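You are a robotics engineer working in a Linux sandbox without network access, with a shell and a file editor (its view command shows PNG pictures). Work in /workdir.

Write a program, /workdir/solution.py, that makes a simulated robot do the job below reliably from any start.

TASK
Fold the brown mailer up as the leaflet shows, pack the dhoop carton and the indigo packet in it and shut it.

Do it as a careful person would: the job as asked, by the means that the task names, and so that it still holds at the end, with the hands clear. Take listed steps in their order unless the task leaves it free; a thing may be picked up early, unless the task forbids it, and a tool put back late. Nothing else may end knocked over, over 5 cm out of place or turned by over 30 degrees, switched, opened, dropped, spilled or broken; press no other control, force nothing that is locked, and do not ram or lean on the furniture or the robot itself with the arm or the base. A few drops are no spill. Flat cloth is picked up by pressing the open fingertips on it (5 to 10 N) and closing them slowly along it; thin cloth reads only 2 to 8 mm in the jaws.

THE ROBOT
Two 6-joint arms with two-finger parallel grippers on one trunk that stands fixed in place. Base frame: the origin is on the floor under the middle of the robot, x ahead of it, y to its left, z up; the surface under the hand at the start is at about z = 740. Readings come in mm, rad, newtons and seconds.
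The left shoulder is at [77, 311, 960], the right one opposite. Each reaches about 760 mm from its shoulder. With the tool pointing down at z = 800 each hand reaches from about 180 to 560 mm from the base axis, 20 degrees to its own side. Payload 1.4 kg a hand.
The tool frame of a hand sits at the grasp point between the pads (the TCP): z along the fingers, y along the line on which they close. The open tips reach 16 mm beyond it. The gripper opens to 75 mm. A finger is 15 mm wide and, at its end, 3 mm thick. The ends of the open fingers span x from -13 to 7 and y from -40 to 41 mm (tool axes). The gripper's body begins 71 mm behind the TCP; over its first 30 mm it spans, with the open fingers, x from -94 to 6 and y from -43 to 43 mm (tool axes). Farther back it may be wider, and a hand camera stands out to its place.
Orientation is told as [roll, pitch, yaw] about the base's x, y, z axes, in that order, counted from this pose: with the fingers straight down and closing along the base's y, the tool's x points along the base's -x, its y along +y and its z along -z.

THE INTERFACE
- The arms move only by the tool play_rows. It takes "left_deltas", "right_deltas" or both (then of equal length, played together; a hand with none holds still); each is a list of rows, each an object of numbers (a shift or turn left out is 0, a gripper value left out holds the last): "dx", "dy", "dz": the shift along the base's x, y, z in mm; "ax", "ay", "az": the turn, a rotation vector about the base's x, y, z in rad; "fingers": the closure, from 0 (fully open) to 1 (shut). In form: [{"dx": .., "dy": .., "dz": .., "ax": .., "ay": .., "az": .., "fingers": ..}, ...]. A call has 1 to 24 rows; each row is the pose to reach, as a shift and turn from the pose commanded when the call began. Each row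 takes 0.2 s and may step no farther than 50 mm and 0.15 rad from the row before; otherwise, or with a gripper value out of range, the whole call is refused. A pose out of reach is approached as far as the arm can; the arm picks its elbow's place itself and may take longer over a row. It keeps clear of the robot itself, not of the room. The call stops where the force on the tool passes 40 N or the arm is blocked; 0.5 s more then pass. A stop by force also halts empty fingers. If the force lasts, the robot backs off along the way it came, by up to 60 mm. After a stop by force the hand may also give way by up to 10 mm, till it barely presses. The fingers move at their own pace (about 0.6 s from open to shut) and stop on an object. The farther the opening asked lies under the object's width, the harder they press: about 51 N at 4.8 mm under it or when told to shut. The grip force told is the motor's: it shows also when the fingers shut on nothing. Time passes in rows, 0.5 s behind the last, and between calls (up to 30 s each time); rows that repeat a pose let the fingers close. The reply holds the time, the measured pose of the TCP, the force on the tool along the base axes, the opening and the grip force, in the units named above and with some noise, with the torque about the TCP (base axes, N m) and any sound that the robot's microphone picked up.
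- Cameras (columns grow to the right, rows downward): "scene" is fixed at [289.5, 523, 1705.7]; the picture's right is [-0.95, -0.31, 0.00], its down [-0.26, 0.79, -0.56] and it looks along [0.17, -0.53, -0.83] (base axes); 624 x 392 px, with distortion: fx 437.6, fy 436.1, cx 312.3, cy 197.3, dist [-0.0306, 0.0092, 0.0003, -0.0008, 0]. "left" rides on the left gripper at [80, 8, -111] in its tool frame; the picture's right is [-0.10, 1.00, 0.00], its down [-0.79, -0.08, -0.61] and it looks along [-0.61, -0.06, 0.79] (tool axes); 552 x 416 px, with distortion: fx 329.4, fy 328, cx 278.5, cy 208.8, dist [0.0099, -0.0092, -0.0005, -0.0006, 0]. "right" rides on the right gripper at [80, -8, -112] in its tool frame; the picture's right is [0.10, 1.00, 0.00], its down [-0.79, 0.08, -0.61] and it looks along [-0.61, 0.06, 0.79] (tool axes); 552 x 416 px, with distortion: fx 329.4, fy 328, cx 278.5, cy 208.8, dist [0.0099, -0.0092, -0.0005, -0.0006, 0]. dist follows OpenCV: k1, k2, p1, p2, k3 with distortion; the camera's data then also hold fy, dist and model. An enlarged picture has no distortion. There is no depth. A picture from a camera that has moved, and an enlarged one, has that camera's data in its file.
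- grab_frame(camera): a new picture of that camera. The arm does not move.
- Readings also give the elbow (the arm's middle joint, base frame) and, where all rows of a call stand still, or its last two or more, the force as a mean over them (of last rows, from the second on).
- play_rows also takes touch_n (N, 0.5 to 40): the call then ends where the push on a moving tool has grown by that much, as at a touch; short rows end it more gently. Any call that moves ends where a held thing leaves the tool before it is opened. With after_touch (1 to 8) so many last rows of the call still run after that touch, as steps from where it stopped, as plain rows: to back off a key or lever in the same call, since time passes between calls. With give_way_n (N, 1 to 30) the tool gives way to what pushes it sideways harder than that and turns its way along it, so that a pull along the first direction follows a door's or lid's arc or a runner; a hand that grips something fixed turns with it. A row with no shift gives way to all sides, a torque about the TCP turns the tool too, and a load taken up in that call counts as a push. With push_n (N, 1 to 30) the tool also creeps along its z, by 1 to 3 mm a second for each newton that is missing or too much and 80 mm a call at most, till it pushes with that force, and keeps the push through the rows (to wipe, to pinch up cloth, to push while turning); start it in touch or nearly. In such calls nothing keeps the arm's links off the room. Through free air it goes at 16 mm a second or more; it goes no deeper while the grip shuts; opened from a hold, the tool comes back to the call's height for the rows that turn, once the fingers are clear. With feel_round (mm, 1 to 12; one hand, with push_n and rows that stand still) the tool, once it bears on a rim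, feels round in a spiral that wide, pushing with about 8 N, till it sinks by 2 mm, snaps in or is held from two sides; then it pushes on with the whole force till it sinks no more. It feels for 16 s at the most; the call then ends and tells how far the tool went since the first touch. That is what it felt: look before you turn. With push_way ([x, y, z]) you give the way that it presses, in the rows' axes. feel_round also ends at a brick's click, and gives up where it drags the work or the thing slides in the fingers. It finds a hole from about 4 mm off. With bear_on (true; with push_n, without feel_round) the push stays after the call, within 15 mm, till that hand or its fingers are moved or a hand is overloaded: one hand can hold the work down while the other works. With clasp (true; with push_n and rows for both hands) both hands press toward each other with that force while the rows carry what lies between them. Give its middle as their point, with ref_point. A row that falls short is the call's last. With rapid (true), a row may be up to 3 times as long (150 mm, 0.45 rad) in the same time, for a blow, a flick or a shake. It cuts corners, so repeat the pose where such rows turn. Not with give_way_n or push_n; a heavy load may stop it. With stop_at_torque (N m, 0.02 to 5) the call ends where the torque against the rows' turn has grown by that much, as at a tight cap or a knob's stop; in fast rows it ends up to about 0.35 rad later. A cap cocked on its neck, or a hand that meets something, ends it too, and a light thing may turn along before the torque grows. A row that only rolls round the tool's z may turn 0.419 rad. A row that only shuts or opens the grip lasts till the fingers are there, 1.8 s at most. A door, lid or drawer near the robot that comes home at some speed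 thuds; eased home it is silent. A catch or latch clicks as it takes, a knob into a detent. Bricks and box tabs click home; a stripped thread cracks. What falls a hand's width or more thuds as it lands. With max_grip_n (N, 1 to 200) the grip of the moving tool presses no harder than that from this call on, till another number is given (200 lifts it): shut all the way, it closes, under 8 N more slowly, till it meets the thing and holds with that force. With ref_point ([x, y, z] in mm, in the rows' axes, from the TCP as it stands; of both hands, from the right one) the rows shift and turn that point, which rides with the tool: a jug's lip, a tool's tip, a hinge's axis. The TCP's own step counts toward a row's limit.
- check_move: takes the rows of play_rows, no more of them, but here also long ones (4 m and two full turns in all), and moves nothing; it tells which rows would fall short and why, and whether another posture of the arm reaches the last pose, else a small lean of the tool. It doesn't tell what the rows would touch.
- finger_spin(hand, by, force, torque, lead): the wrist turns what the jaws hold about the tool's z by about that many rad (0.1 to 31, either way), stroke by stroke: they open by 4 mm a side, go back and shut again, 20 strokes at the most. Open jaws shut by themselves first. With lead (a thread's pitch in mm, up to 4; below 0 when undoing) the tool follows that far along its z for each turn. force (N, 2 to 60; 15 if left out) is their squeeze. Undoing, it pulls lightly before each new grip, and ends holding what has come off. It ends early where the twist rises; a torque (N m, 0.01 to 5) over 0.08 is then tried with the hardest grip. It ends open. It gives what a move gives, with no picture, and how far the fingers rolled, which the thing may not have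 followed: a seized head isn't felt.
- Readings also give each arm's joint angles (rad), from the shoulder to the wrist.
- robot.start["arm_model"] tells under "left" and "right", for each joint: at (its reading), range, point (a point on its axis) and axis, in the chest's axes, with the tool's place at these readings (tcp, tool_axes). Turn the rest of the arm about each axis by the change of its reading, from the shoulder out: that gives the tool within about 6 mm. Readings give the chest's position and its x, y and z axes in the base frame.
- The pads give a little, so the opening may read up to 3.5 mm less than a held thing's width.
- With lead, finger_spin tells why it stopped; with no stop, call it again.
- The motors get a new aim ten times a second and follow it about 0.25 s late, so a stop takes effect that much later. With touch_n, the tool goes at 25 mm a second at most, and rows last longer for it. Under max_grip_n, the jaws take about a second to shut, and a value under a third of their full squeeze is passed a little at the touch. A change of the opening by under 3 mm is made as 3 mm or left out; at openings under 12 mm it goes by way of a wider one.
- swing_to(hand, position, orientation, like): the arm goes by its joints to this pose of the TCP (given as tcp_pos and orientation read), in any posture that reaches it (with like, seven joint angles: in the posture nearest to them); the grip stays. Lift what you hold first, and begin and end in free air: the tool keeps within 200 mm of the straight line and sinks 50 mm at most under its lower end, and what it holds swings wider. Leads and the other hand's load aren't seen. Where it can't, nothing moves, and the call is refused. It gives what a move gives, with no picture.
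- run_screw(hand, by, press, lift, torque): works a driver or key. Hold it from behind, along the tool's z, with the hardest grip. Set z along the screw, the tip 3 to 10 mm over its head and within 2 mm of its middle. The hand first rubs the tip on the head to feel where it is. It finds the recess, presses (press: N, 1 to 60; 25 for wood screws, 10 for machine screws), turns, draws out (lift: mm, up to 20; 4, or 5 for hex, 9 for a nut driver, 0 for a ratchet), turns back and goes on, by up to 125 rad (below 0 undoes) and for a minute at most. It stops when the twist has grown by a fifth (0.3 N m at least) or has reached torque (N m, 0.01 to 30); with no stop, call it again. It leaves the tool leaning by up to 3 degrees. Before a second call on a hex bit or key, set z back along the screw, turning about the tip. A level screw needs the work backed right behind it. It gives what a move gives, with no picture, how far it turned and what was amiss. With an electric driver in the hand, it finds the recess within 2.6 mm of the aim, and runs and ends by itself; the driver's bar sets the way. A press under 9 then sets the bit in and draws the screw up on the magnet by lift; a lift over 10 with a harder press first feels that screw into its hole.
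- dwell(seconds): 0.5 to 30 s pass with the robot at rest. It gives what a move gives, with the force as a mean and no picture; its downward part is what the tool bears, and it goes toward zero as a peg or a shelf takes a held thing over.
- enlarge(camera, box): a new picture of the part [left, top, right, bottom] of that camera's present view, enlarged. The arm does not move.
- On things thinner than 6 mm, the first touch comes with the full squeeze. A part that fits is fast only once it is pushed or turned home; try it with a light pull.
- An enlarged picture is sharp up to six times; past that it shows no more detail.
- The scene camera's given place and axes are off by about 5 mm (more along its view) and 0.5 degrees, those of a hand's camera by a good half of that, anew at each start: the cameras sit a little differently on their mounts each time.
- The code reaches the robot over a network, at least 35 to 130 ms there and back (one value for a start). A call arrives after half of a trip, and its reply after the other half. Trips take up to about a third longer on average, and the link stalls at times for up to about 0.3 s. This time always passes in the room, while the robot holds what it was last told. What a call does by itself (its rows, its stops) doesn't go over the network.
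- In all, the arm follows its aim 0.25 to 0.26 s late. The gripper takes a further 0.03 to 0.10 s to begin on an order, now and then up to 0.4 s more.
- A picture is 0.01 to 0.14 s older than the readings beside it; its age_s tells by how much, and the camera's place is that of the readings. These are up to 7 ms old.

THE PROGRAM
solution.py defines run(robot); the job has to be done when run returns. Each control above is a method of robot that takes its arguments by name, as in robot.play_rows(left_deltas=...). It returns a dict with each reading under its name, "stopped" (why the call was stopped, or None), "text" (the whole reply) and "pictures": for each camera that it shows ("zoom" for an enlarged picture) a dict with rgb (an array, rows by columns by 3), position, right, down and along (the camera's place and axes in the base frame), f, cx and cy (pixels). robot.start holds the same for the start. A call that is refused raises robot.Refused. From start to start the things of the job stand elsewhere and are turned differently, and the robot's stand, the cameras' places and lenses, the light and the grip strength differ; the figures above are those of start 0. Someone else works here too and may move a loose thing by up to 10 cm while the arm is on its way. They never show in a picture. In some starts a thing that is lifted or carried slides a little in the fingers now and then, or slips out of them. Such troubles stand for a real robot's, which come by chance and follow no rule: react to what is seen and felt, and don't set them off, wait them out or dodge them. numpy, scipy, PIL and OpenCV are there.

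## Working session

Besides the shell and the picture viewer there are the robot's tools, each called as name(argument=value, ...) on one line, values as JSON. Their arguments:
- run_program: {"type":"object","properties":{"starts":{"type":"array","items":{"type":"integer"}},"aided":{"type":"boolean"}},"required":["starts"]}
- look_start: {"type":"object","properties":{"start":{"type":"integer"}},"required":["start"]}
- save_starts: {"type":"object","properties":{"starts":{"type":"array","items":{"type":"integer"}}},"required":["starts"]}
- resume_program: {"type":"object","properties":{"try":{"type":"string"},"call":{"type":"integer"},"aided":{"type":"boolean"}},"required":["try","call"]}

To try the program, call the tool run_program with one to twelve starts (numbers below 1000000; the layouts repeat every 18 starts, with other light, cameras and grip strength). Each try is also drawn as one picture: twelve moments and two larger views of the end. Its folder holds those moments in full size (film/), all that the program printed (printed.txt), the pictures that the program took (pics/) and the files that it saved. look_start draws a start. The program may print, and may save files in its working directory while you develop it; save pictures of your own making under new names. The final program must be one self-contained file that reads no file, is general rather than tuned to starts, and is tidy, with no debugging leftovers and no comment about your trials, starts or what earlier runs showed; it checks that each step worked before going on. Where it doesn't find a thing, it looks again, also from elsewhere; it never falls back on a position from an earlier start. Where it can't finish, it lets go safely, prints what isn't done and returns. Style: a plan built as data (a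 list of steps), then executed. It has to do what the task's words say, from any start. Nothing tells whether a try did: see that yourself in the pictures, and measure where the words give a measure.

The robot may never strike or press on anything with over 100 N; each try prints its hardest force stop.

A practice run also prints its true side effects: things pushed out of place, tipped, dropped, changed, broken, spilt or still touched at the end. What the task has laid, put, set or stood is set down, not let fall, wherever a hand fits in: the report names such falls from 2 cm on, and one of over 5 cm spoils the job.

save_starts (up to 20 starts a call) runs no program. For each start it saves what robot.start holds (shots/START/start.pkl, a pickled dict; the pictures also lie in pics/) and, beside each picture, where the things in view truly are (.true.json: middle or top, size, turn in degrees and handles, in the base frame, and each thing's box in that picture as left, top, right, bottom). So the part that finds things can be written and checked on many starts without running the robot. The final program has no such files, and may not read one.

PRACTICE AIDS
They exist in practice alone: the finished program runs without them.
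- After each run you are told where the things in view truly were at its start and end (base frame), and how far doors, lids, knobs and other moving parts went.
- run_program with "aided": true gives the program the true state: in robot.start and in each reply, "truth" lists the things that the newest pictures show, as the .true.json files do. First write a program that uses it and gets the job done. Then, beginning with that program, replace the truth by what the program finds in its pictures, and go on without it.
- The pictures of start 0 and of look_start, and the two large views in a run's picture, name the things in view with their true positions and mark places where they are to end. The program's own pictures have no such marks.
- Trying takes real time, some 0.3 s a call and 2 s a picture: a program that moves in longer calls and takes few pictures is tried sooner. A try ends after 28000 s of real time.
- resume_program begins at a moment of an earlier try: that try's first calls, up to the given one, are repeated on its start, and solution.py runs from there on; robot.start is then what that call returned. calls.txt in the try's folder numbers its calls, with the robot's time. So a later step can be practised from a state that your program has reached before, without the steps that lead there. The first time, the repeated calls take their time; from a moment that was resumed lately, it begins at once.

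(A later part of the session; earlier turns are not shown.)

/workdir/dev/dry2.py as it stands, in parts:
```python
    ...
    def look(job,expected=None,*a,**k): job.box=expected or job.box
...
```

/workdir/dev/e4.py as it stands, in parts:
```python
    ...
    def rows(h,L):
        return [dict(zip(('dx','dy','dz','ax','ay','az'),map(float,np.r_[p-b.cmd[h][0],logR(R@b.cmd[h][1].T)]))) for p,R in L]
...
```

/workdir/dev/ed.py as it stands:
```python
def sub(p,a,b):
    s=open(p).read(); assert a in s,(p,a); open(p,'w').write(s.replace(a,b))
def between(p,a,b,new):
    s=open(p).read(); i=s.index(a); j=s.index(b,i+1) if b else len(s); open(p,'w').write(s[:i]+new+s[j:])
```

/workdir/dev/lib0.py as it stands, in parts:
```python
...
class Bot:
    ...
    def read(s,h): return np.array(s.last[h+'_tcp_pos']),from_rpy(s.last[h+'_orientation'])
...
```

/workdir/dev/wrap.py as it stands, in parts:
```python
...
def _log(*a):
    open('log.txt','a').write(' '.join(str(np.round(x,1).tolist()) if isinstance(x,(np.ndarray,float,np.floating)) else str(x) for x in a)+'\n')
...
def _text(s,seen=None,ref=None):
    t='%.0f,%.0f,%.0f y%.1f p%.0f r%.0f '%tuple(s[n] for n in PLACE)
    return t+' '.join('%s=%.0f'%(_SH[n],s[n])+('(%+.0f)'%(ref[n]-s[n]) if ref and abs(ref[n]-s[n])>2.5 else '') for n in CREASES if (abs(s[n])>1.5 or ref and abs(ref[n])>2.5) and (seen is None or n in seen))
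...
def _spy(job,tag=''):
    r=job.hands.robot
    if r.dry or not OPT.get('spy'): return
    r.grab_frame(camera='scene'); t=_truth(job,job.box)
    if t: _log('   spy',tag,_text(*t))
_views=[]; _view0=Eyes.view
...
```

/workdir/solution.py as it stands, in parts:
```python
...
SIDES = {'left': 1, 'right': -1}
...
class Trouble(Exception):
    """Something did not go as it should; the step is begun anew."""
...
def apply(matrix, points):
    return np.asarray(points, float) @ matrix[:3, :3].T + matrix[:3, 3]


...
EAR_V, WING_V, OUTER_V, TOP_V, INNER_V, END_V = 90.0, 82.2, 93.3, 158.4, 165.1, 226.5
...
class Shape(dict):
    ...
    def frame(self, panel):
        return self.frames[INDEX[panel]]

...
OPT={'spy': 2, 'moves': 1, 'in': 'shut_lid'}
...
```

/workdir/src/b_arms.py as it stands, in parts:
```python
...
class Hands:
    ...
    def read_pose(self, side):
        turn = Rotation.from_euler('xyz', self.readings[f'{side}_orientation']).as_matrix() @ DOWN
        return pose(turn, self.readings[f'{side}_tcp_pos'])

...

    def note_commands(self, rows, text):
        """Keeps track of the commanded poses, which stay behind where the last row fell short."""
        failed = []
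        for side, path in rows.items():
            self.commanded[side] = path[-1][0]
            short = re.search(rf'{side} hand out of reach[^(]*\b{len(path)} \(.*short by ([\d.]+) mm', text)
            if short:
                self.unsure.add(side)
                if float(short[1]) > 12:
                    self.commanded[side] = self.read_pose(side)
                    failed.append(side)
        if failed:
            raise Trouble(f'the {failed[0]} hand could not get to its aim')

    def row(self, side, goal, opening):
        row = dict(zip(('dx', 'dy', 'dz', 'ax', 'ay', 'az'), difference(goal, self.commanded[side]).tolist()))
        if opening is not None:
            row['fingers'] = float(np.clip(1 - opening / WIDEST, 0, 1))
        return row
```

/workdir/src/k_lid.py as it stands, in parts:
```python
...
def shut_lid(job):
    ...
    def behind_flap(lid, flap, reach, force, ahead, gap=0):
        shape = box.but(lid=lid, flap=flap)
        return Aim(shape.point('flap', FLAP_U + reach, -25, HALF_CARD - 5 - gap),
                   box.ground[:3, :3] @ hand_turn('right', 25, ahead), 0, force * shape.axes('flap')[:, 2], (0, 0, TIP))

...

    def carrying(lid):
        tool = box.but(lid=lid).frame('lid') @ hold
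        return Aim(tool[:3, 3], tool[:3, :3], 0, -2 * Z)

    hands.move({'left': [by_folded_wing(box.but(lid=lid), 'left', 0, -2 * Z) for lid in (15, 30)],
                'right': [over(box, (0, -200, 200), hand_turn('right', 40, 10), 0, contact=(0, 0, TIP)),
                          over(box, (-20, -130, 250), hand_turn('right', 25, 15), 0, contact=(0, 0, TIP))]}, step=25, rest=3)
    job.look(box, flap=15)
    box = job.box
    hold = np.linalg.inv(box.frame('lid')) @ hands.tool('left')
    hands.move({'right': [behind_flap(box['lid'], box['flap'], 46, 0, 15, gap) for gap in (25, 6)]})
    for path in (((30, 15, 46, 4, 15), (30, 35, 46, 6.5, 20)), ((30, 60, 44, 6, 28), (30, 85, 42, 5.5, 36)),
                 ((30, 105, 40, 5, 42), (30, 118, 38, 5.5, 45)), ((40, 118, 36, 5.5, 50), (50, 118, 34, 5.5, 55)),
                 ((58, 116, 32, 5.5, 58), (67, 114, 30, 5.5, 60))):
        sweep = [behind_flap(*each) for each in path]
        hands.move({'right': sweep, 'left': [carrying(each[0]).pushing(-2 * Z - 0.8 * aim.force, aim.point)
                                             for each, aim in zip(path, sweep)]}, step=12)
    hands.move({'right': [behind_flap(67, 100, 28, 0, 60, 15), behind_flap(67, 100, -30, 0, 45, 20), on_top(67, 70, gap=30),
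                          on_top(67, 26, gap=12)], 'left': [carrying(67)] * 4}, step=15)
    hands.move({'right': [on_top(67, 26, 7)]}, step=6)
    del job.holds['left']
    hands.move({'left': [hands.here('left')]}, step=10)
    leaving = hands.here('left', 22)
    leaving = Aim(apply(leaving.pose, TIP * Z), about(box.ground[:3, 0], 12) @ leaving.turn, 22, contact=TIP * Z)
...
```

```bash
cd /workdir; cat > short <<'E'
#!/bin/bash
# strips settled creases from log lines
sed -E 's/ [lr](fe|be|o)=(89|90)\b//g; s/ [lr]t=(8[6-9]|90)\b//g; s/ [lr]i=9[0-4]\b//g; s/ [FB]=(89|90|91)\b//g'
E
chmod +x short; W=250 ./lg 069 XXX | ./short | head -100
```

```text
### runs/069_start5
== fold the wings call 310 t=580 real 0
    mv 311 fold_wings r [96, -138, 134] e [-3, 0, -1] F [-2, 2, 0] w59.8 g0
    mv 312 fold_wings r [91, -71, 116] e [-3, -3, -3] F [-3, 0, 0] w59.8 g0
    mv 313 fold_wings r [83, -69, 128] e [-2, -1, 3] F [2, -1, 1] w2.1 g58
    mv 314 fold_wings r [49, -69, 134] e [-2, 1, 9] F [0, -1, 3] w2.1 g58
    mv 315 fold_wings/fold_wing l [104, 163, 127] e [0, 1, -1] F [-1, -2, 1] w54.6 g0
    mv 316 fold_wings/fold_wing l [101, 119, 126] e [2, 2, -2] F [2, 0, 0] w54.6 g0
    mv 317 fold_wings/fold_wing l [53, 108, 120] e [10, 9, -5] F [3, 3, -1] w54.6 g0 r [49, -69, 134] e [-11, 1, 5] F [-2, -2, 2] w2.3 g59
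    mv 318 fold_wings/fold_wing l [50, 69, 121] e [-4, 6, -9] F [-1, 3, -2] w51.7 g0 r [49, -68, 134] e [4, -5, 5] F [0, -2, 2] w2.1 g58
    mv 319 fold_wings/fold_wing l [52, 56, 120] e [-5, 6, -7] F [-2, 3, 0] w24.1 g0 r [52, -70, 134] e [3, -2, 6] F [-2, 0, 1] w2.1 g58
    mv 320 fold_wings/fold_wing l [50, 59, 120] e [-2, 3, -4] F [-2, 1, 0] w4.8 g58
    mv 321 fold_wings r [51, -69, 133] e [-2, 0, 2] F [0, -1, 0] w36.3 g0
    mv 322 fold_wings r [49, -156, 155] e [-2, 0, 2] F [-5, 4, 0] w36.3 g0
    mv 323 fold_wings/fold_wing r [102, -161, 129] e [-2, 1, 1] F [-3, 1, 1] w55.2 g0
    mv 324 fold_wings/fold_wing r [97, -116, 124] e [-2, 2, -4] F [3, -1, -1] w55.2 g0
    mv 325 fold_wings/fold_wing r [53, -105, 122] e [9, -6, -3] F [3, -2, 0] w55.0 g0 l [47, 57, 121] e [-14, -1, -7] F [-2, 2, -1] w4.8 g58
    mv 326 fold_wings/fold_wing r [53, -68, 125] e [-1, -6, -5] F [0, -2, -1] w52.3 g0 l [45, 55, 121] e [2, 5, -5] F [0, 2, 0] w4.8 g58
    mv 327 fold_wings/fold_wing r [53, -56, 123] e [-4, -6, -3] F [-2, -2, -1] w23.5 g0 l [50, 58, 121] e [2, 4, -3] F [1, 2, -1] w4.8 g58
    mv 328 fold_wings/fold_wing r [51, -58, 124] e [-1, -2, 0] F [0, -2, 1] w5.7 g58
   spy wait 394,-2,1 y1.7 p-1 r0 L=2 lw=172 rw=172
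    mv 331 fold_wings r [38, -147, 123] e [1, 0, 0] F [5, -3, -1] w60.3 g0
== shut the lid call 331 t=630 real 94
   spy  435,-10,1 y1.5 p-0 r-1 L=27 lw=172 rw=103
    mv 333 shut_lid l [72, 52, 112] e [-1, -2, 7] F [1, 0, 2] w4.6 g58 r [21, -131, 245] e [-1, 2, -4] F [0, -1, -1] w0.0 g41
 look 335 shut_lid q0.69 n208 err[1.4 7.1 1.0] 435,-10,1 y1.5 p0 r-1 L=27(-3)(+3)(+4) lw=172(+3)(-3) rw=103
   spy  435,-10,1 y1.7 p0 r-1 L=27 lw=172 rw=103
    mv 337 shut_lid r [-9, -24, 207] e [-3, 1, -3] F [0, 0, 0] w0.0 g41
   spy  432,-10,0 y-0.0 p-0 r0 L=34 T=45 lw=172 rw=103
    mv 339 shut_lid r [-53, -28, 168] e [24, 11, 16] F [5, 2, 5] w0.0 g41 l [22, 58, 109] e [-11, -2, -13] F [-1, 1, -5] w4.8 g58
   spy  431,-10,0 y0.0 p-0 r-0 L=34 T=88 lw=172 rw=103
    mv 341 shut_lid r [-47, -30, 135] e [1, 11, 10] F [4, 2, 2] w0.0 g41 l [19, 55, 109] e [9, 6, -8] F [2, 0, -1] w4.8 g58
   spy  437,-9,0 y3.3 p0 r-0 L=34 T=110 lw=172 rw=103
    mv 343 shut_lid r [-29, -31, 125] e [-16, 6, -4] F [-2, 0, 2] w0.0 g42 l [21, 57, 109] e [23, 10, 2] F [3, 1, -1] w4.6 g58
   spy  440,-9,1 y4.6 p-0 r-1 L=53 T=109 lw=172 rw=103
    mv 345 shut_lid r [-38, -25, 107] e [-16, 7, -8] F [-5, 1, 3] w0.0 g42 l [9, 58, 96] e [31, 12, 12] F [4, 1, 1] w4.6 g57
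   spy  444,-7,0 y6.9 p-5 r-0 F=85 B=84 L=67 T=90 lw=172 rw=103
    mv 347 shut_lid r [-47, -15, 93] e [-20, 13, -5] F [-8, -2, 5] w0.0 g42 l [2, 59, 80] e [38, 11, 36] F [4, 3, 14] w5.5 g58
   spy  441,-9,0 y5.2 p-6 r-0 F=84 B=85 L=67 T=89 lw=172 rw=103
    mv 349 shut_lid r [31, -3, 97] e [-2, 2, 8] F [-8, -4, 1] w0.0 g41 l [2, 59, 81] e [8, -3, 32] F [-2, 1, 12] w5.0 g58
   spy  441,-9,-0 y5.3 p-6 r-0 F=84 B=85 L=67 T=89 lw=172 rw=103
    mv 351 shut_lid r [30, -1, 94] e [25, 19, 45] F [0, -1, 12] w0.0 g41
   spy  441,-9,-0 y5.7 p-4 r0 F=84 B=87 L=65 T=91 lw=172 rw=103
    mv 353 shut_lid l [5, 59, 88] e [5, -1, 14] F [0, 1, 6] w4.8 g58
   spy  387,-12,-0 y-17.5 p-0 r0 L=44 T=60 lw=110 rw=103
    mv 355 shut_lid l [6, 61, 86] e [1, 3, -2] F [0, 0, -1] w22.1 g0
   spy  382,-11,-0 y-16.9 p-0 r0 L=38 T=60 lw=103 rw=103
    mv 358 shut_lid l [-1, 219, 148] e [-1, -1, -2] F [-2, 0, 0] w21.8 g0
   spy  376,-12,-0 y-15.0 p0 r0 L=40 T=60 lw=103 rw=103
    mv 360 shut_lid r [4, -22, 47] e [13, 8, 18] F [6, 2, 4] w0.0 g41
   spy  360,-14,0 y-8.6 p-0 r0 L=52 T=59 lw=103 rw=103
    mv 362 shut_lid r [-11, -34, 21] e [6, 7, 9] F [0, -1, 2] w0.0 g41
   spy  347,-17,0 y-9.2 p-0 r-0 L=57 T=59 lw=103 rw=103
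    mv 364 shut_lid r [-24, -49, -1] e [1, 6, 6] F [-4, -2, 4] w0.0 g42
   spy  343,-15,-0 y-10.9 p0 r-0 L=38 T=59 lw=103 rw=103
    mv 366 shut_lid r [-43, -5, 86] e [-3, 0, -2] F [4, 2, 0] w0.0 g41
   spy  327,-16,-0 y-7.0 p-0 r0 L=41 T=63 lw=103 rw=103
    mv 368 shut_lid r [-43, -14, 52] e [18, 16, 20] F [0, 1, 5] w0.0 g41
   spy  326,-16,-0 y-6.8 p0 r0 L=38 T=60 lw=103 rw=103
    mv 370 shut_lid r [-45, -8, 138] e [-1, -3, -5] F [1, -1, -2] w0.0 g41
   spy  326,-16,-0 y-6.8 p0 r0 L=38 T=60 lw=103 rw=103
    mv 372 shut_lid l [-28, 92, 194] e [0, 1, -1] F [-2, 1, -1] w74.8 g0 r [-38, -89, 193] e [-2, -1, -2] F [-2, 0, 0] w75.0 g0
 look 374 shut_lid q0.67 n142 err[5.1 1.4 1.1] 326,-16,-0 y-6.8 p0 r0(+4) L=38(+53) T=60(+30) lw=103(-3)(+8) rw=103(-3)(+8)
end real 189
```

```bash
cd /workdir; python3 - <<'E'
exec(open('dev/ed.py').read())
p='src/k_lid.py'
sub(p,"FLAP_U + reach, -25,","FLAP_U + reach, 10,")
sub(p,"""((30, 105, 40, 5, 42), (30, 118, 38, 5.5, 45)), ((40, 118, 36, 5.5, 50), (50, 118, 34, 5.5, 55)),
                 ((58, 116, 32, 5.5, 58), (67, 114, 30, 5.5, 60))):""","""((30, 105, 42, 5, 42), (30, 125, 42, 7, 45)), ((40, 130, 42, 8, 50), (50, 130, 40, 8, 55)),
                 ((56, 130, 38, 8, 58), (60, 130, 36, 8, 60)), ((64, 122, 32, 6, 60), (67, 112, 28, 4, 60))):""")
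sub(p,"job.look(box, flap=15)","job.look(box, flap=15, lid=2)")
E
./b "runs/069:shut" spy=2 moves=1 in=shut_lid; OMP_NUM_THREADS=1 python3 dev/dry2.py 5 | tail -20
```

```text
resume runs/069_start5 331 shut the lid
--- 5: 21 calls 
  shut the lid: [lim lj4 3]
```

resume_program(try="runs/069_start5", call=331, aided=true)

```text
start 5: the program ran to its end; ended at 683 s after 45 calls; force stops 0; side effects: none; picture: runs/070_start5/film.png
truly, at the start (base frame, mm): brown mailer middle [393.0, 37.0, 741.0], turned -84.0 degrees; dhoop carton middle [391.0, 367.0, 749.0], turned 173.0 degrees; brown mailer inside top [397.0, 37.0, 743.0], turned -84.0 degrees; indigo packet middle [427.0, -303.0, 751.0], turned -109.0 degrees; brown mailer left wall top middle [376.0, 198.0, 741.0], turned to 0.0 degrees (shut 90.0, open 0.0); brown mailer left inner wall middle [373.0, 233.0, 741.0], turned to 0.0 degrees (shut 90.0, open 0.0); brown mailer left outer wall middle [380.0, 162.0, 741.0], turned to -0.0 degrees (shut 90.0, open 0.0); brown mailer left front ear middle [294.0, 142.0, 741.0], turned to -0.0 degrees (shut 90.0, open 0.0); brown mailer right front ear middle [317.0, -86.0, 741.0], turned to -0.0 degrees (shut 90.0, open 0.0); brown mailer left back ear middle [468.0, 160.0, 741.0], turned to 0.0 degrees (shut 90.0, open 0.0); brown mailer front wall middle [304.0, 28.0, 741.0], turned to 0.0 degrees (shut 90.0, open 0.0); brown mailer right outer wall middle [406.0, -88.0, 741.0], turned to -0.0 degrees (shut 90.0, open 0.0); brown mailer right wall top middle [409.0, -124.0, 741.0], turned to 0.0 degrees (shut 90.0, open 0.0); brown mailer right inner wall middle [413.0, -159.0, 741.0], turned to 0.0 degrees (shut 90.0,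 open 0.0); brown mailer back wall middle [481.0, 46.0, 741.0], turned to -0.0 degrees (shut 90.0, open 0.0); brown mailer left lid wing middle [558.0, 161.0, 741.0], turned to 0.0 degrees (shut 90.0, open 0.0)
truly, at the end (base frame, mm): brown mailer middle [438.0, -9.0, 741.0], turned -84.0 degrees; dhoop carton middle [391.0, 367.0, 749.0], turned 173.0 degrees; indigo packet middle [427.0, -303.0, 751.0], turned -109.0 degrees; brown mailer left wall top middle [429.0, 81.0, 807.0], turned to 87.0 degrees (shut 90.0, open 0.0); brown mailer right wall top middle [448.0, -99.0, 807.0], turned to 88.7 degrees (shut 90.0, open 0.0); brown mailer left lid wing middle [432.0, 67.0, 781.0], turned to 103.2 degrees (shut 90.0, open 0.0); brown mailer left inner wall middle [429.0, 77.0, 775.0], turned to 92.3 degrees (shut 90.0, open 0.0); brown mailer left outer wall middle [429.0, 84.0, 774.0], turned to 89.6 degrees (shut 90.0, open 0.0); brown mailer left front ear middle [397.0, 77.0, 773.0], turned to 89.5 degrees (shut 90.0, open 0.0); brown mailer right lid wing middle [447.0, -85.0, 781.0], turned to 103.1 degrees (shut 90.0, open 0.0); brown mailer right front ear middle [416.0, -102.0, 773.0], turned to 89.5 degrees (shut 90.0, open 0.0); brown mailer lid middle [439.0, -9.0, 804.0], turned to 91.3 degrees (shut 90.0, open 0.0); brown mailer right inner wall middle [447.0, -95.0, 775.0], turned to 90.7 degrees (shut 90.0, open 0.0); brown mailer right outer wall middle [448.0, -102.0, 774.0], turned to 89.6 degrees (shut 90.0, open 0.0); brown mailer front wall middle [382.0, -15.0, 774.0], turned to 89.2 degrees (shut 90.0, open 0.0); brown mailer tuck flap middle [385.0, -15.0, 773.0], turned to 88.3 degrees (shut 90.0, open 0.0)
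truly, parts that move: brown mailer left wall top turns from 90 (shut) to 0 (open) degrees: 0 at the start, 0 to 87.1 on the way, 87 at the end; brown mailer left inner wall turns from 90 (shut) to 0 (open) degrees: 0 at the start, 0 to 92.3 on the way, 92.3 at the end; brown mailer left outer wall turns from 90 (shut) to 0 (open) degrees: -0 at the start, -0 to 89.6 on the way, 89.6 at the end; brown mailer left front ear turns from 90 (shut) to 0 (open) degrees: -0 at the start, -0 to 89.5 on the way, 89.5 at the end; brown mailer right front ear turns from 90 (shut) to 0 (open) degrees: -0 at the start, -0 to 89.5 on the way, 89.5 at the end; brown mailer left back ear turns from 90 (shut) to 0 (open) degrees: 0 at the start, 0 to 89.5 on the way, 89.5 at the end; brown mailer front wall turns from 90 (shut) to 0 (open) degrees: 0 at the start, 0 to 89.5 on the way, 89.2 at the end; brown mailer right outer wall turns from 90 (shut) to 0 (open) degrees: -0 at the start, -0 to 89.6 on the way, 89.6 at the end
```

```bash
cd /workdir; W=250 ./lg 070 XXX | ./short | head -100
```

```text
### runs/070_start5
== shut the lid call 331 t=630 real 0
   spy  435,-10,1 y1.6 p-0 r-1 L=26 lw=172 rw=103
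    mv 333 shut_lid l [72, 51, 112] e [-1, -2, 7] F [2, 0, 2] w4.6 g58 r [21, -131, 245] e [-1, 2, -5] F [1, 0, 0] w0.0 g42
 look 335 shut_lid q0.63 n241 err[-0.4 7.3 0.2] 435,-10,1 y1.6 p-0 r-1(-3) L=26(+3) T=0(-4)(+3)(+4) lw=172(+3)(-3) rw=103
   spy  435,-10,1 y1.7 p0 r-1 L=26 lw=172 rw=103
    mv 337 shut_lid r [-4, 10, 204] e [-3, 0, -6] F [-7, -4, -3] w0.0 g42
   spy  433,-10,0 y0.6 p0 r0 L=28 T=50 lw=172 rw=103
    mv 339 shut_lid r [-41, 7, 174] e [23, 11, 16] F [3, 1, 2] w0.0 g41 l [29, 58, 112] e [-11, -3, -12] F [-3, 0, -3] w4.8 g58
   spy  433,-11,0 y0.6 p0 r-0 L=28 T=92 lw=172 rw=103
    mv 341 shut_lid r [-34, 5, 141] e [4, 12, 12] F [2, 2, 2] w0.0 g41 l [27, 56, 112] e [8, 5, -9] F [1, 1, 0] w4.8 g58
   spy  439,-10,-0 y3.6 p0 r-0 L=28 T=115 lw=172 rw=103
    mv 343 shut_lid r [-17, 4, 129] e [-24, 11, -1] F [-8, -1, 5] w0.0 g41 l [29, 56, 112] e [30, 11, 2] F [6, 0, -1] w4.6 g58
   spy  452,-6,1 y8.6 p0 r-1 L=48 T=115 lw=172 rw=103
    mv 345 shut_lid r [-18, 10, 115] e [-27, 11, -15] F [-8, 0, 4] w0.0 g42 l [21, 61, 100] e [50, 16, 19] F [8, 0, 3] w4.8 g58
   spy  454,-4,1 y9.1 p-0 r-1 L=58 T=115 lw=172 rw=103
    mv 347 shut_lid r [-23, 7, 101] e [-28, 5, -26] F [-8, -1, 1] w0.0 g42 l [17, 62, 92] e [51, 16, 25] F [7, 0, 2] w4.8 g58
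   spy  447,-6,1 y7.4 p-0 r-1 L=65 T=105 lw=172 rw=103
    mv 349 shut_lid r [-39, 5, 91] e [-9, 0, -7] F [-1, -1, 1] w0.0 g41 l [10, 60, 86] e [24, 9, 15] F [1, 2, 6] w4.6 g57
   spy  445,-6,1 y7.0 p-0 r-1 L=65 T=105 lw=172 rw=103
    mv 351 shut_lid r [35, -5, 89] e [-6, 0, -1] F [0, 0, 2] w0.0 g41 l [10, 61, 86] e [6, 1, 14] F [0, 0, 3] w4.6 g58
   spy  445,-5,-0 y6.9 p-0 r-0 L=65 T=105 lw=172 rw=103
    mv 353 shut_lid r [34, -5, 85] e [24, 15, 35] F [0, -2, 9] w0.0 g41
   spy  445,-5,-0 y6.9 p-0 r-0 L=66 T=105 lw=172 rw=103
    mv 355 shut_lid l [11, 62, 86] e [1, 1, 0] F [1, -2, -2] w4.6 g58
   spy  445,-5,-0 y6.9 p0 r-0 L=67 T=104 lw=137 rw=103
    mv 357 shut_lid l [8, 64, 80] e [-3, 2, -6] F [1, 0, -1] w21.8 g0
   spy  444,-5,-0 y6.8 p0 r-0 L=71 T=103 lw=103 rw=103
    mv 360 shut_lid l [0, 220, 150] e [0, 0, 0] F [0, 0, 0] w21.6 g0
   spy  439,-9,-0 y6.2 p0 r-0 L=91 T=88 lw=103 rw=103
    mv 362 shut_lid r [23, -9, 65] e [28, 20, 34] F [-1, -2, 9] w0.0 g41
   spy  439,-9,-0 y6.2 p0 r-0 L=91 T=88 lw=103 rw=103
    mv 364 shut_lid r [23, -10, 64] e [37, 30, 50] F [1, 0, 15] w0.0 g41
   spy  439,-9,-0 y6.2 p0 r-0 L=91 T=88 lw=103 rw=103
    mv 366 shut_lid r [23, -11, 63] e [46, 42, 67] F [2, 1, 20] w0.0 g42
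   spy  438,-9,-0 y5.8 p0 r-0 L=91 T=88 lw=103 rw=103
    mv 368 shut_lid r [-37, -4, 93] e [-4, 1, -4] F [5, 2, 0] w0.0 g42
   spy  438,-9,0 y5.9 p0 r-0 L=91 T=88 lw=103 rw=103
    mv 370 shut_lid r [-41, -10, 63] e [17, 20, 25] F [-1, 1, 8] w0.0 g41
   spy  438,-9,-0 y5.8 p0 r-0 L=91 T=88 lw=103 rw=103
    mv 372 shut_lid r [-35, -6, 144] e [-4, -1, -7] F [1, 0, -1] w0.0 g42
   spy  438,-9,-0 y5.8 p0 r-0 L=91 T=88 lw=103 rw=103
    mv 374 shut_lid l [-28, 90, 194] e [1, 0, -1] F [7, -2, 2] w74.5 g0 r [-37, -87, 194] e [-2, 1, -1] F [-4, 0, -1] w75.0 g0
 look 376 shut_lid q0.84 n513 err[1.4 2.0 1.1] 438,-9,-0 y5.8 p0 r-0 L=91 T=88(-4) lw=103(-6)(+5) rw=103(-3)
end real 100
```

```bash
cd /workdir; python3 - <<'E'
exec(open('dev/ed.py').read())
p='src/k_lid.py'
sub(p,"""(30, 125, 42, 7, 45)), ((40, 130, 42, 8, 50), (50, 130, 40, 8, 55)),
                 ((56, 130, 38, 8, 58), (60, 130, 36, 8, 60)), ((64, 122, 32, 6, 60)""","""(30, 125, 42, 6.5, 45)), ((40, 128, 42, 7, 50), (50, 128, 40, 7, 55)),
                 ((56, 128, 38, 7, 58), (60, 128, 36, 7, 60)), ((64, 122, 32, 6, 60)""")
sub(p,"-2 * Z - 0.8 * aim.force","-2 * Z - aim.force")
E
W=220 ./lg 062_start5 XXX | sed -n '/left side wall/,/did not click/p' | sed -E 's/ [lr](fe|be)=[0-9]+(\([-+0-9]+\))?//g; s/ L=-[0-9]+(\([-+0-9]+\))?//; s/fold_side\///' | head -110; W=220 ./lg 062_start0 | sed -n '/left side wall/,/pack the/p' | sed -E 's/ [lr](fe|be)=[0-9]+(\([-+0-9]+\))?//g; s/ L=-[0-9]+(\([-+0-9]+\))?//; s/fold_side\///'
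```

```text
== fold the left side wall call 181 t=398 real 726
    mv 182 fold_side r [-36, -85, 192] e [1, 2, -2] F [-1, 0, -2] w74.5 g0
 look 184 fold_side q0.86 n638 err[0.3 1.1 1.2] 391,3,-0 y1.9 p0 r-0 F=83 B=79 lt=4(-4) li=62(-3)
    mv 185 clamp_ears r [2, -92, 108] e [-1, -1, -2] F [2, 1, 1] w25.6 g0
    mv 186 clamp_ears r [3, -91, 71] e [0, 1, 1] F [2, 0, 2] w25.6 g0
    mv 187 clamp_ears/draw_ears_down r [2, -90, 13] e [0, 1, 3] F [1, 0, 1] w25.6 g0
    mv 188 draw_ears_down/insist r [3, -91, 10] e [0, 2, 3] F [0, 0, 1] w25.6 g0
    mv 189 clamp_ears/draw_ears_down r [3, -91, 8] e [0, 1, 2] F [1, 1, 2] w2.1 g58
    mv 190 clamp_ears/draw_ears_down r [-2, -93, 3] e [39, 15, 22] F [2, 0, 8] w3.1 g7
 look 192 clamp_ears/draw_ears_down q0.63 n261 err[-1.1 1.0 0.7] 390,3,-0 y1.9 p0 r-0 F=87 B=84 lt=4(-4) li=61(-3) ri=35(+6)
    mv 193 clamp_ears/draw_ears_down r [1, -93, 3] e [39, 15, 22] F [3, 0, 9] w2.5 g26
    mv 194 raise_outer_wall l [2, 93, 101] e [0, 18, 13] F [-1, 4, 5] w2.1 g58
    mv 196 raise_outer_wall l [4, 154, 79] e [2, 6, 0] F [6, -1, 0] w2.1 g58
    mv 197 raise_outer_wall l [2, 152, 78] e [1, 3, 0] F [0, 1, 0] w51.9 g0
    mv 198 raise_outer_wall l [-5, 162, 129] e [-2, 2, -4] F [1, -1, -1] w51.9 g0
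    mv 199 raise_outer_wall l [-26, 94, 195] e [1, 3, 1] F [4, 0, 0] w75.0 g0
 look 201 raise_outer_wall q0.81 n351 err[-2.4 2.0 0.6] 391,2,0 y1.6 p0 r0 F=87 B=84 li=36(-3) ri=35(+4)
    mv 202 roll_inner_wall l [-8, 219, 139] e [0, -1, -1] F [2, 0, 0] w51.9 g0
    mv 203 roll_inner_wall l [-7, 177, 41] e [-2, 1, -2] F [2, 0, -2] w51.9 g0
    mv 204 roll_inner_wall l [-8, 113, 67] e [-2, 3, -1] F [0, 2, -2] w51.9 g0
    mv 205 roll_inner_wall l [-8, 106, 62] e [8, 1, 14] F [-1, 5, 6] w51.9 g0
    mv 206 roll_inner_wall l [-8, 104, 58] e [15, -4, 22] F [2, 5, 6] w51.9 g1
    mv 207 roll_inner_wall l [-9, 100, 51] e [17, -12, 23] F [1, 1, 6] w52.1 g2
    mv 208 roll_inner_wall l [-10, 100, 41] e [16, -16, 22] F [0, 0, 6] w52.1 g1
    mv 209 roll_inner_wall l [-10, 101, 37] e [17, -22, 25] F [1, -3, 6] w52.3 g2
    mv 210 roll_inner_wall l [-9, 83, 53] e [-1, 3, 2] F [0, 1, 1] w48.9 g1
    mv 211 roll_inner_wall l [-8, 80, 42] e [2, -2, 5] F [-1, 1, 2] w37.8 g1
    mv 212 roll_inner_wall l [-7, 82, 35] e [4, -1, 7] F [0, 1, 2] w30.4 g1
    mv 213 roll_inner_wall l [-8, 84, 26] e [4, -3, 6] F [-1, 0, 2] w23.9 g1
    mv 214 roll_inner_wall l [-7, 87, 23] e [4, -5, 5] F [0, 0, 2] w17.4 g1
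    mv 215 roll_inner_wall l [-8, 90, 24] e [0, 0, -2] F [0, 0, 0] w8.4 g55
 look 217 roll_inner_wall q0.76 n187 err[-0.1 1.2 0.4] 390,3,1 y1.5 p0 r1 F=87 B=84 lo=90 lt=71(-6) li=109(+6) ri=35(+6)
    mv 218 press_tabs_home l [-10, 89, 26] e [0, -1, 0] F [-1, 1, 0] w12.8 g2
    mv 219 press_tabs_home l [17, 90, 23] e [-8, 0, -6] F [0, -1, -1] w12.6 g1
    mv 220 press_tabs_home l [17, 91, 15] e [33, -26, 38] F [-4, 2, 18] w12.6 g1
    mv 221 press_tabs_home l [17, 92, 15] e [33, -25, 38] F [-4, 3, 17] w8.8 g28
    mv 222 press_tabs_home l [17, 91, 16] e [33, -26, 38] F [-3, 0, 17] w12.6 g0
    mv 223 press_tabs_home l [16, 91, 13] e [53, -41, 54] F [-4, 3, 27] w13.0 g1
    mv 224 press_tabs_home l [11, 89, 34] e [1, -1, -2] F [0, 0, -2] w12.8 g1
    mv 225 fold_side l [10, 91, 33] e [0, 1, -3] F [0, 0, -1] w8.6 g56
    mv 226 release r [2, -91, 4] e [2, 1, 1] F [0, 0, 1] w2.5 g29
    mv 227 release r [2, -91, 5] e [2, 1, 1] F [0, 0, 1] w25.6 g1
    mv 228 draw_ears_down r [1, -92, 10] e [1, 0, -4] F [2, 0, -1] w25.6 g0
    mv 229 draw_ears_down/insist r [0, -91, 15] e [0, 0, -3] F [0, 0, -1] w25.6 g0
    mv 230 draw_ears_down r [-2, -92, 16] e [-1, -1, -2] F [1, 1, 0] w3.4 g6
    mv 231 draw_ears_down l [8, 89, 33] e [-2, -1, -3] F [1, 0, -1] w11.3 g1
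    mv 232 draw_ears_down r [-8, -90, 4] e [35, 17, 23] F [1, 0, 7] w2.9 g4
 look 234 draw_ears_down q0.77 n123 err[-0.5 2.7 0.3] 386,2,1 y0.5 p-0 r1 F=91 B=82(+5) lo=90 lt=65 li=112(+3) ri=35(+4)
    mv 235 draw_ears_down r [-2, -90, 3] e [35, 17, 22] F [0, 0, 8] w2.3 g29
    mv 236 press_tabs_home l [11, 89, 33] e [-2, -1, -3] F [0, 0, 0] w11.3 g1
    mv 237 press_tabs_home l [20, 89, 28] e [-4, -1, -2] F [-2, 0, 1] w11.1 g1
    mv 238 press_tabs_home l [19, 88, 16] e [34, -28, 38] F [-2, 1, 17] w14.5 g2
    mv 239 press_tabs_home l [19, 90, 16] e [34, -27, 38] F [-2, 3, 17] w8.6 g37
    mv 240 press_tabs_home l [19, 88, 16] e [34, -28, 38] F [-2, 0, 15] w12.6 g0
    mv 241 press_tabs_home l [18, 89, 14] e [55, -43, 55] F [-4, 1, 26] w12.8 g2
    mv 242 press_tabs_home l [11, 88, 33] e [1, -1, -3] F [0, -1, -2] w12.8 g1
    mv 243 press_tabs_home l [11, 88, 33] e [1, -1, -3] F [0, -1, -1] w12.8 g1
    mv 244 press_tabs_home l [19, 88, 28] e [-5, -2, -2] F [-2, 1, 1] w12.6 g1
    mv 245 press_tabs_home l [19, 90, 16] e [34, -27, 38] F [-3, 1, 16] w12.8 g1
    mv 246 press_tabs_home l [19, 90, 16] e [34, -27, 38] F [-4, 3, 17] w8.6 g39
    mv 247 press_tabs_home l [19, 89, 16] e [34, -28, 38] F [-3, 1, 15] w12.8 g1
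    mv 248 press_tabs_home l [17, 89, 14] e [55, -43, 55] F [-3, 2, 25] w12.8 g2
    mv 249 press_tabs_home l [11, 88, 33] e [1, -2, -3] F [0, 0, -5] w12.8 g1
    mv 250 fold_side l [11, 90, 33] e [1, 0, -3] F [0, -2, 0] w8.4 g58
    mv 251 release r [-1, -89, 4] e [2, 1, 1] F [1, 0, 1] w2.3 g30
    mv 252 release r [-1, -86, 5] e [2, 4, 2] F [0, 0, 1] w26.2 g0
    mv 253 draw_ears_down r [-1, -90, 11] e [-1, 1, -3] F [1, 1, -2] w26.5 g0
    mv 254 draw_ears_down/insist r [0, -93, 14] e [-1, 0, -3] F [4, 4, -4] w26.5 g0
  >> 255 draw_ears_down stopped in row 4 (right hand): the held thing left the tool; the commanded pose is now the measured one
    mv 256 draw_ears_down r [1, -92, 16] e [0, 1, -2] F [1, 1, 0] w2.3 g51
    mv 256 draw_ears_down r [1, -92, 16] e [0, 1, -2] F [1, 1, 0] w2.3 g51
    mv 257 draw_ears_down l [10, 90, 33] e [0, -1, 0] F [1, -1, 0] w13.4 g1
    mv 258 draw_ears_down r [-5, -88, 9] e [37, 19, 27] F [2, 0, 10] w2.9 g9
    mv 259 draw_ears_down/insist r [-5, -89, 5] e [38, 22, 29] F [1, 0, 10] w2.9 g10
    mv 260 draw_ears_down/insist r [-5, -89, 3] e [38, 23, 29] F [0, 1, 12] w2.7 g10
 look 262 draw_ears_down q0.81 n119 err[-1.2 2.7 1.0] 382,4,2 y-0.1 p-0 r1 F=91 B=91 lo=90 lt=63 li=112(+4) ri=35
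    mv 263 draw_ears_down r [0, -91, 3] e [38, 23, 29] F [-1, 1, 13] w2.5 g27
    mv 264 press_tabs_home l [15, 88, 33] e [0, -1, 0] F [0, 0, 0] w12.6 g2
    mv 265 press_tabs_home l [21, 88, 28] e [-3, -2, -2] F [0, -1, 1] w12.6 g1
    mv 266 press_tabs_home l [19, 89, 15] e [34, -28, 37] F [0, 0, 16] w12.6 g0
    mv 267 press_tabs_home l [19, 90, 15] e [34, -27, 37] F [-2, 2, 19] w8.8 g27
    mv 268 press_tabs_home l [19, 88, 15] e [34, -28, 37] F [-2, -1, 16] w13.0 g1
    mv 269 press_tabs_home l [18, 88, 14] e [54, -43, 54] F [-2, 2, 25] w13.0 g2
    mv 270 press_tabs_home l [12, 88, 34] e [2, -2, -2] F [1, 0, -2] w12.8 g1
    mv 271 press_tabs_home l [12, 88, 35] e [2, -2, -2] F [1, -2, -2] w12.8 g0
    mv 272 press_tabs_home l [22, 88, 30] e [-3, -2, 0] F [-1, 0, 1] w12.8 g0
    mv 273 press_tabs_home l [19, 88, 16] e [34, -28, 37] F [-2, 0, 15] w12.8 g0
    mv 274 press_tabs_home l [19, 90, 15] e [34, -27, 37] F [-3, 1, 18] w8.6 g40
    mv 275 press_tabs_home l [20, 88, 16] e [35, -28, 37] F [-2, 1, 16] w12.6 g1
    mv 276 press_tabs_home l [18, 89, 14] e [55, -43, 54] F [-5, 2, 26] w12.8 g2
    mv 277 press_tabs_home l [12, 88, 34] e [2, -2, -2] F [-1, 0, -2] w12.6 g1
!! fold the left side wall: the tabs did not click home
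!! fold the left side wall: the mailer is not to be made out
    mv 306 let_go/release l [-20, 135, 77] e [1, -1, 0] F [-2, 0, -1] w2.1 g58
    mv 307 let_go/release l [-20, 135, 77] e [1, -1, 0] F [-1, 2, 0] w23.9 g0
    mv 308 let_go/release r [2, -94, 5] e [1, 0, 2] F [4, 3, -1] w0.0 g45
    mv 309 let_go/release r [2, -96, 5] e [2, -2, 2] F [0, -1, 1] w23.9 g0
  >> 310 take_stock/let_go left hand out of reach, approached as far as the arm can: row 1 (row 1: the arm would meet the other arm; short by 19.0 mm and 0.0 rad)
    mv 310 take_stock/let_go l [-20, 135, 77] e [-31, 65, -101] F [0, 1, 0] w23.9 g0
    mv 311 take_stock/let_go r [-28, -94, 114] e [-4, -2, -6] F [2, 0, -2] w23.9 g0
    mv 312 take_stock l [-56, 161, 93] e [-32, 65, -103] F [1, -2, 0] w75.0 g0 r [-39, -87, 195] e [-1, 0, 0] F [-1, 0, -1] w74.8 g0
 look 314 take_stock q0.55 n329 err[2.0 12.5 -0.1] 398,-4,-0 y16.2 p-0 r0 F=83(-5) B=60 lw=-1(-8) lo=14(+12) lt=32(-25) li=56(+14) ro=1(+4) ri=34(-4)
    mv 315 hold_flaps l [-18, 209, 28] e [-35, 65, -104] F [1, 1, -1] w37.8 g0
    mv 316 hold_flaps l [-16, 211, -4] e [-31, 57, -62] F [-4, -2, 31] w37.8 g0
    mv 317 hold_flaps l [-15, 222, -3] e [-28, 56, -59] F [1, -1, 30] w0.0 g44
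!! fold the left side wall: the left hand holds 0.0 mm
!! Not done: fold the left side wall; fold the right side wall; pack the dhoop carton; pack the indigo packet; fold the wings; shut the lid
end real 1263
== fold the left side wall call 198 t=441 real 763
 look 201 fold_side q0.88 n665 err[3.6 -14.0 -1.8] 389,-8,-0 y3.6 p0 r0 F=83 B=80 lt=6(-6) li=59(+8)
 look 209 clamp_ears/draw_ears_down q0.72 n272 err[2.3 -11.9 -2.3] 389,-8,-0 y3.6 p0 r-0 F=86 B=83(+4) lt=6(-6) li=59(+6) ri=35(+3)
 look 218 raise_outer_wall q0.87 n449 err[2.5 -11.7 -2.3] 388,-8,-0 y4.0 p0 r0 F=86 B=83 li=35(-3) ri=35(+3)
 look 234 roll_inner_wall q0.83 n204 err[4.0 -12.0 -2.8] 387,-7,1 y4.0 p0 r1 F=86 B=83 lo=90 lt=73(-9) li=107(+8) ri=35(+4)
  >> 237 press_tabs_home heard: click, click
 look 248 fold_side q0.86 n782 err[4.7 -10.9 -2.2] 387,-6,-0 y3.9 p-0 r0 F=87 lo=90 lt=82(+5) li=97(-6)
== fold the right side wall call 248 t=525 real 960
 look 262 raise_outer_wall q0.90 n449 err[5.4 -12.7 -1.5] 386,-2,-0 y3.5 p0 r0 F=88 B=88 lo=90 lt=82(+5) li=98(-7) ri=34
 look 278 roll_inner_wall q0.90 n271 err[5.2 -11.9 -1.5] 386,-4,0 y3.4 p-0 r-0 F=87 B=87 lo=90 lt=82 li=98(-8) ro=90(+7) rt=72(-12) ri=108
  >> 283 press_tabs_home heard: click, click
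 look 294 fold_side q0.88 n685 err[6.2 -13.0 -1.6] 386,-5,-0 y3.5 p0 r-0 lo=90 lt=81(+3) li=98(-4) ro=90 rt=90 ri=90
== pack the dhoop carton call 294 t=608 real 1115
```

```bash
cd /workdir; python3 - <<'E'
exec(open('dev/ed.py').read())
sub('dev/wrap.py',"    if t: _log('   spy',tag,_text(*t))","""    if t:
        s=t[0]; tabs=[f'{h[0]}tab v%.1f z%.1f o%.1f t%.1f'%(*np.abs(apply(np.linalg.inv(s.frame('floor'))@s.frame(h+'_inner'),(0,SIDES[h]*(INNER_V+65.8),1.5))[1:]),s[h+'_outer'],s[h+'_top']) for h in SIDES if s[h+'_inner']+s[h+'_top']>140 and h not in job.latched]
        _log('   spy',tag,*(['F%.1f B%.1f z%.0f r%.0f'%(s['front'],s['back'],s['z'],s['roll'])]+tabs if tabs and OPT.get('tabs') else [_text(*t)]))""")
p='src/b_arms.py'
between(p,'    def note_commands','    def row(','''    def note_commands(self, rows, text):
        """Keeps track of the commanded poses, which stay behind where the last row fell short."""
        failed = []
        for side, path in rows.items():
            self.commanded[side] = path[-1][0]
            report = ' '.join(re.findall(rf'{side} hand out of reach.*', text))
            short = re.search(rf'^[^(]*\\b{len(path)} \\(.*short by ([\\d.]+) mm', report)
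            if 'would meet' in report or short and float(short[1]) > 12:
                self.commanded[side] = self.read_pose(side)
                failed.append(side)
            if report:
                self.unsure.add(side)
        if failed:
            raise Trouble(f'the {failed[0]} hand could not get to its aim')

''')
E
grep -h "out of reach" runs/*/log.txt | cut -c1-330 | sed -E 's/[0-9.]+ mm/N mm/g' | sort | uniq -c | sort -rn | head -20; ./b "runs/062_start5:left side" spy=2 moves=1 in=press_tabs tabs=1 stop=right; cat >> solution.py <<'E'
ATTEMPTS=1
E
```

```text
      8   >> left hand out of reach, approached as far as the arm can: row 1 (row 1: the arm would meet the other arm; short by N mm and 0.017 rad)
      2   >> left hand out of reach, approached as far as the arm can: row 9 (row 9: the arm would meet the other arm; short by N mm and 0.07 rad)
      2   >> left hand out of reach, approached as far as the arm can: row 7 (row 7: joint 4 at its end (1 is at the shoulder); short by N mm and 0.052 rad)
      2   >> left hand out of reach, approached as far as the arm can: row 5 (row 5: the arm would meet the other arm; short by N mm and 0.14 rad)
      2   >> left hand out of reach, approached as far as the arm can: row 2 (row 2: the arm would meet the other arm; short by N mm and 0.035 rad)
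      2   >> left hand out of reach, approached as far as the arm can: row 1 (row 1: the arm would meet the other arm; short by N mm and 0.07 rad)
      2   >> left hand out of reach, approached as far as the arm can: row 1 (row 1: the arm would meet the other arm; short by N mm and 0.052 rad)
      2   >> left hand out of reach, approached as far as the arm can: row 1 (row 1: the arm would meet the other arm; short by N mm and 0.035 rad)
      1   >> right hand out of reach, approached as far as the arm can: row 9 (row 9: joint 6 at its end (1 is at the shoulder); short by N mm and 0.122 rad)
      1   >> right hand out of reach, approached as far as the arm can: row 8 (row 8: joint 4 at its end (1 is at the shoulder); short by N mm and 0.14 rad)
      1   >> right hand out of reach, approached as far as the arm can: row 8 (row 8: joint 4 at its end (1 is at the shoulder); short by N mm and 0.052 rad)
      1   >> right hand out of reach, approached as far as the arm can: row 7 (row 7: joint 4 at its end (1 is at the shoulder); short by N mm and 0.122 rad)
      1   >> right hand out of reach, approached as far as the arm can: row 6 (row 6: joint 6 at its end (1 is at the shoulder); short by N mm and 0.087 rad)
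      1   >> right hand out of reach, approached as far as the arm can: row 2 (row 2: the arm would meet the other arm; short by N mm and 0.07 rad)
      1   >> right hand out of reach, approached as far as the arm can: row 2 (row 2: the arm would meet the other arm; short by N mm and 0.035 rad)
      1   >> right hand out of reach, approached as far as the arm can: row 18 (row 18: joint 2 at its end (1 is at the shoulder); short by N mm and 0.105 rad)
      1   >> right hand out of reach, approached as far as the arm can: row 14 (row 14: joint 6 at its end (1 is at the shoulder); short by N mm and 0.105 rad)
      1   >> right hand out of reach, approached as far as the arm can: row 13 (row 13: joint 4 at its end (1 is at the shoulder); short by N mm and 0.14 rad)
      1   >> right hand out of reach, approached as far as the arm can: row 12 (row 12: the arm would meet the other arm; short by N mm and 0.175 rad)
      1   >> right hand out of reach, approached as far as the arm can: row 12 (row 12: joint 6 at its end (1 is at the shoulder); short by N mm and 0.105 rad)
resume runs/062_start5 181 fold the left side wall
```

resume_program(try="runs/062_start5", call=181, aided=true)

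```text
start 5: the program ran to its end; ended at 584 s after 136 calls; force stops 0; side effects: order box is still touched; order box right front ear is still touched; order box right back ear is still touched; order box left side is still touched; order box left inner is still touched; picture: runs/071_start5/film.png
truly, at the start (base frame, mm): brown mailer middle [393.0, 37.0, 741.0], turned -84.0 degrees; dhoop carton middle [391.0, 367.0, 749.0], turned 173.0 degrees; brown mailer inside top [397.0, 37.0, 743.0], turned -84.0 degrees; indigo packet middle [427.0, -303.0, 751.0], turned -109.0 degrees; brown mailer left wall top middle [376.0, 198.0, 741.0], turned to 0.0 degrees (shut 90.0, open 0.0); brown mailer left inner wall middle [373.0, 233.0, 741.0], turned to 0.0 degrees (shut 90.0, open 0.0); brown mailer left outer wall middle [380.0, 162.0, 741.0], turned to -0.0 degrees (shut 90.0, open 0.0); brown mailer left front ear middle [294.0, 142.0, 741.0], turned to -0.0 degrees (shut 90.0, open 0.0); brown mailer right front ear middle [317.0, -86.0, 741.0], turned to -0.0 degrees (shut 90.0, open 0.0); brown mailer left back ear middle [468.0, 160.0, 741.0], turned to 0.0 degrees (shut 90.0, open 0.0); brown mailer front wall middle [304.0, 28.0, 741.0], turned to 0.0 degrees (shut 90.0, open 0.0); brown mailer right outer wall middle [406.0, -88.0, 741.0], turned to -0.0 degrees (shut 90.0, open 0.0); brown mailer right wall top middle [409.0, -124.0, 741.0], turned to 0.0 degrees (shut 90.0, open 0.0); brown mailer right inner wall middle [413.0, -159.0, 741.0], turned to 0.0 degrees (shut 90.0, open 0.0); brown mailer back wall middle [481.0, 46.0, 741.0], turned to -0.0 degrees (shut 90.0, open 0.0); brown mailer left lid wing middle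 [558.0, 161.0, 741.0], turned to 0.0 degrees (shut 90.0, open 0.0)
truly, at the end (base frame, mm): brown mailer middle [383.0, 3.0, 744.0], turned -90.0 degrees; dhoop carton middle [391.0, 367.0, 749.0], turned 173.0 degrees; brown mailer left inner wall middle [384.0, 87.0, 782.0], turned to 110.7 degrees (shut 90.0, open 0.0); brown mailer left outer wall middle [384.0, 96.0, 779.0], turned to 89.8 degrees (shut 90.0, open 0.0); brown mailer left wall top middle [384.0, 92.0, 812.0], turned to 64.1 degrees (shut 90.0, open 0.0); brown mailer right front ear middle [352.0, -87.0, 772.0], turned to 91.0 degrees (shut 90.0, open 0.0); brown mailer left front ear middle [353.0, 93.0, 776.0], turned to 89.5 degrees (shut 90.0, open 0.0); brown mailer right back ear middle [414.0, -87.0, 773.0], turned to 91.5 degrees (shut 90.0, open 0.0); brown mailer right outer wall middle [382.0, -123.0, 742.0], turned to 1.4 degrees (shut 90.0, open 0.0); brown mailer right wall top middle [382.0, -158.0, 742.0], turned to 1.1 degrees (shut 90.0, open 0.0); brown mailer right inner wall middle [382.0, -187.0, 761.0], turned to 35.2 degrees (shut 90.0, open 0.0); brown mailer back wall middle [439.0, 2.0, 776.0], turned to 90.4 degrees (shut 90.0, open 0.0); brown mailer front wall middle [327.0, 3.0, 776.0], turned to 91.3 degrees (shut 90.0, open 0.0); brown mailer left lid wing middle [474.0, 106.0, 855.0], turned to -1.4 degrees (shut 90.0, open 0.0); brown mailer right lid wing middle [472.0, -106.0, 850.0], turned to -0.3 degrees (shut 90.0, open 0.0); brown mailer lid middle [472.0, 0.0, 853.0], turned to -37.5 degrees (shut 90.0, open 0.0)
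truly, parts that move: brown mailer left wall top turns from 90 (shut) to 0 (open) degrees: 0 at the start, 0 to 70.2 on the way, 64.1 at the end; brown mailer left inner wall turns from 90 (shut) to 0 (open) degrees: 0 at the start, 0 to 117 on the way, 110.7 at the end; brown mailer left outer wall turns from 90 (shut) to 0 (open) degrees: -0 at the start, -6.3 to 90.4 on the way, 89.8 at the end; brown mailer left front ear turns from 90 (shut) to 0 (open) degrees: -0 at the start, -6.5 to 144.9 on the way, 89.5 at the end; brown mailer right front ear turns from 90 (shut) to 0 (open) degrees: -0 at the start, -6.5 to 145.4 on the way, 91 at the end; brown mailer left back ear turns from 90 (shut) to 0 (open) degrees: 0 at the start, -17.6 to 145.3 on the way, 89.6 at the end; brown mailer front wall turns from 90 (shut) to 0 (open) degrees: 0 at the start, -1.5 to 139.2 on the way, 91.3 at the end; brown mailer right outer wall turns from 90 (shut) to 0 (open) degrees: -0 at the start, -6.4 to 1.9 on the way, 1.4 at the end
```

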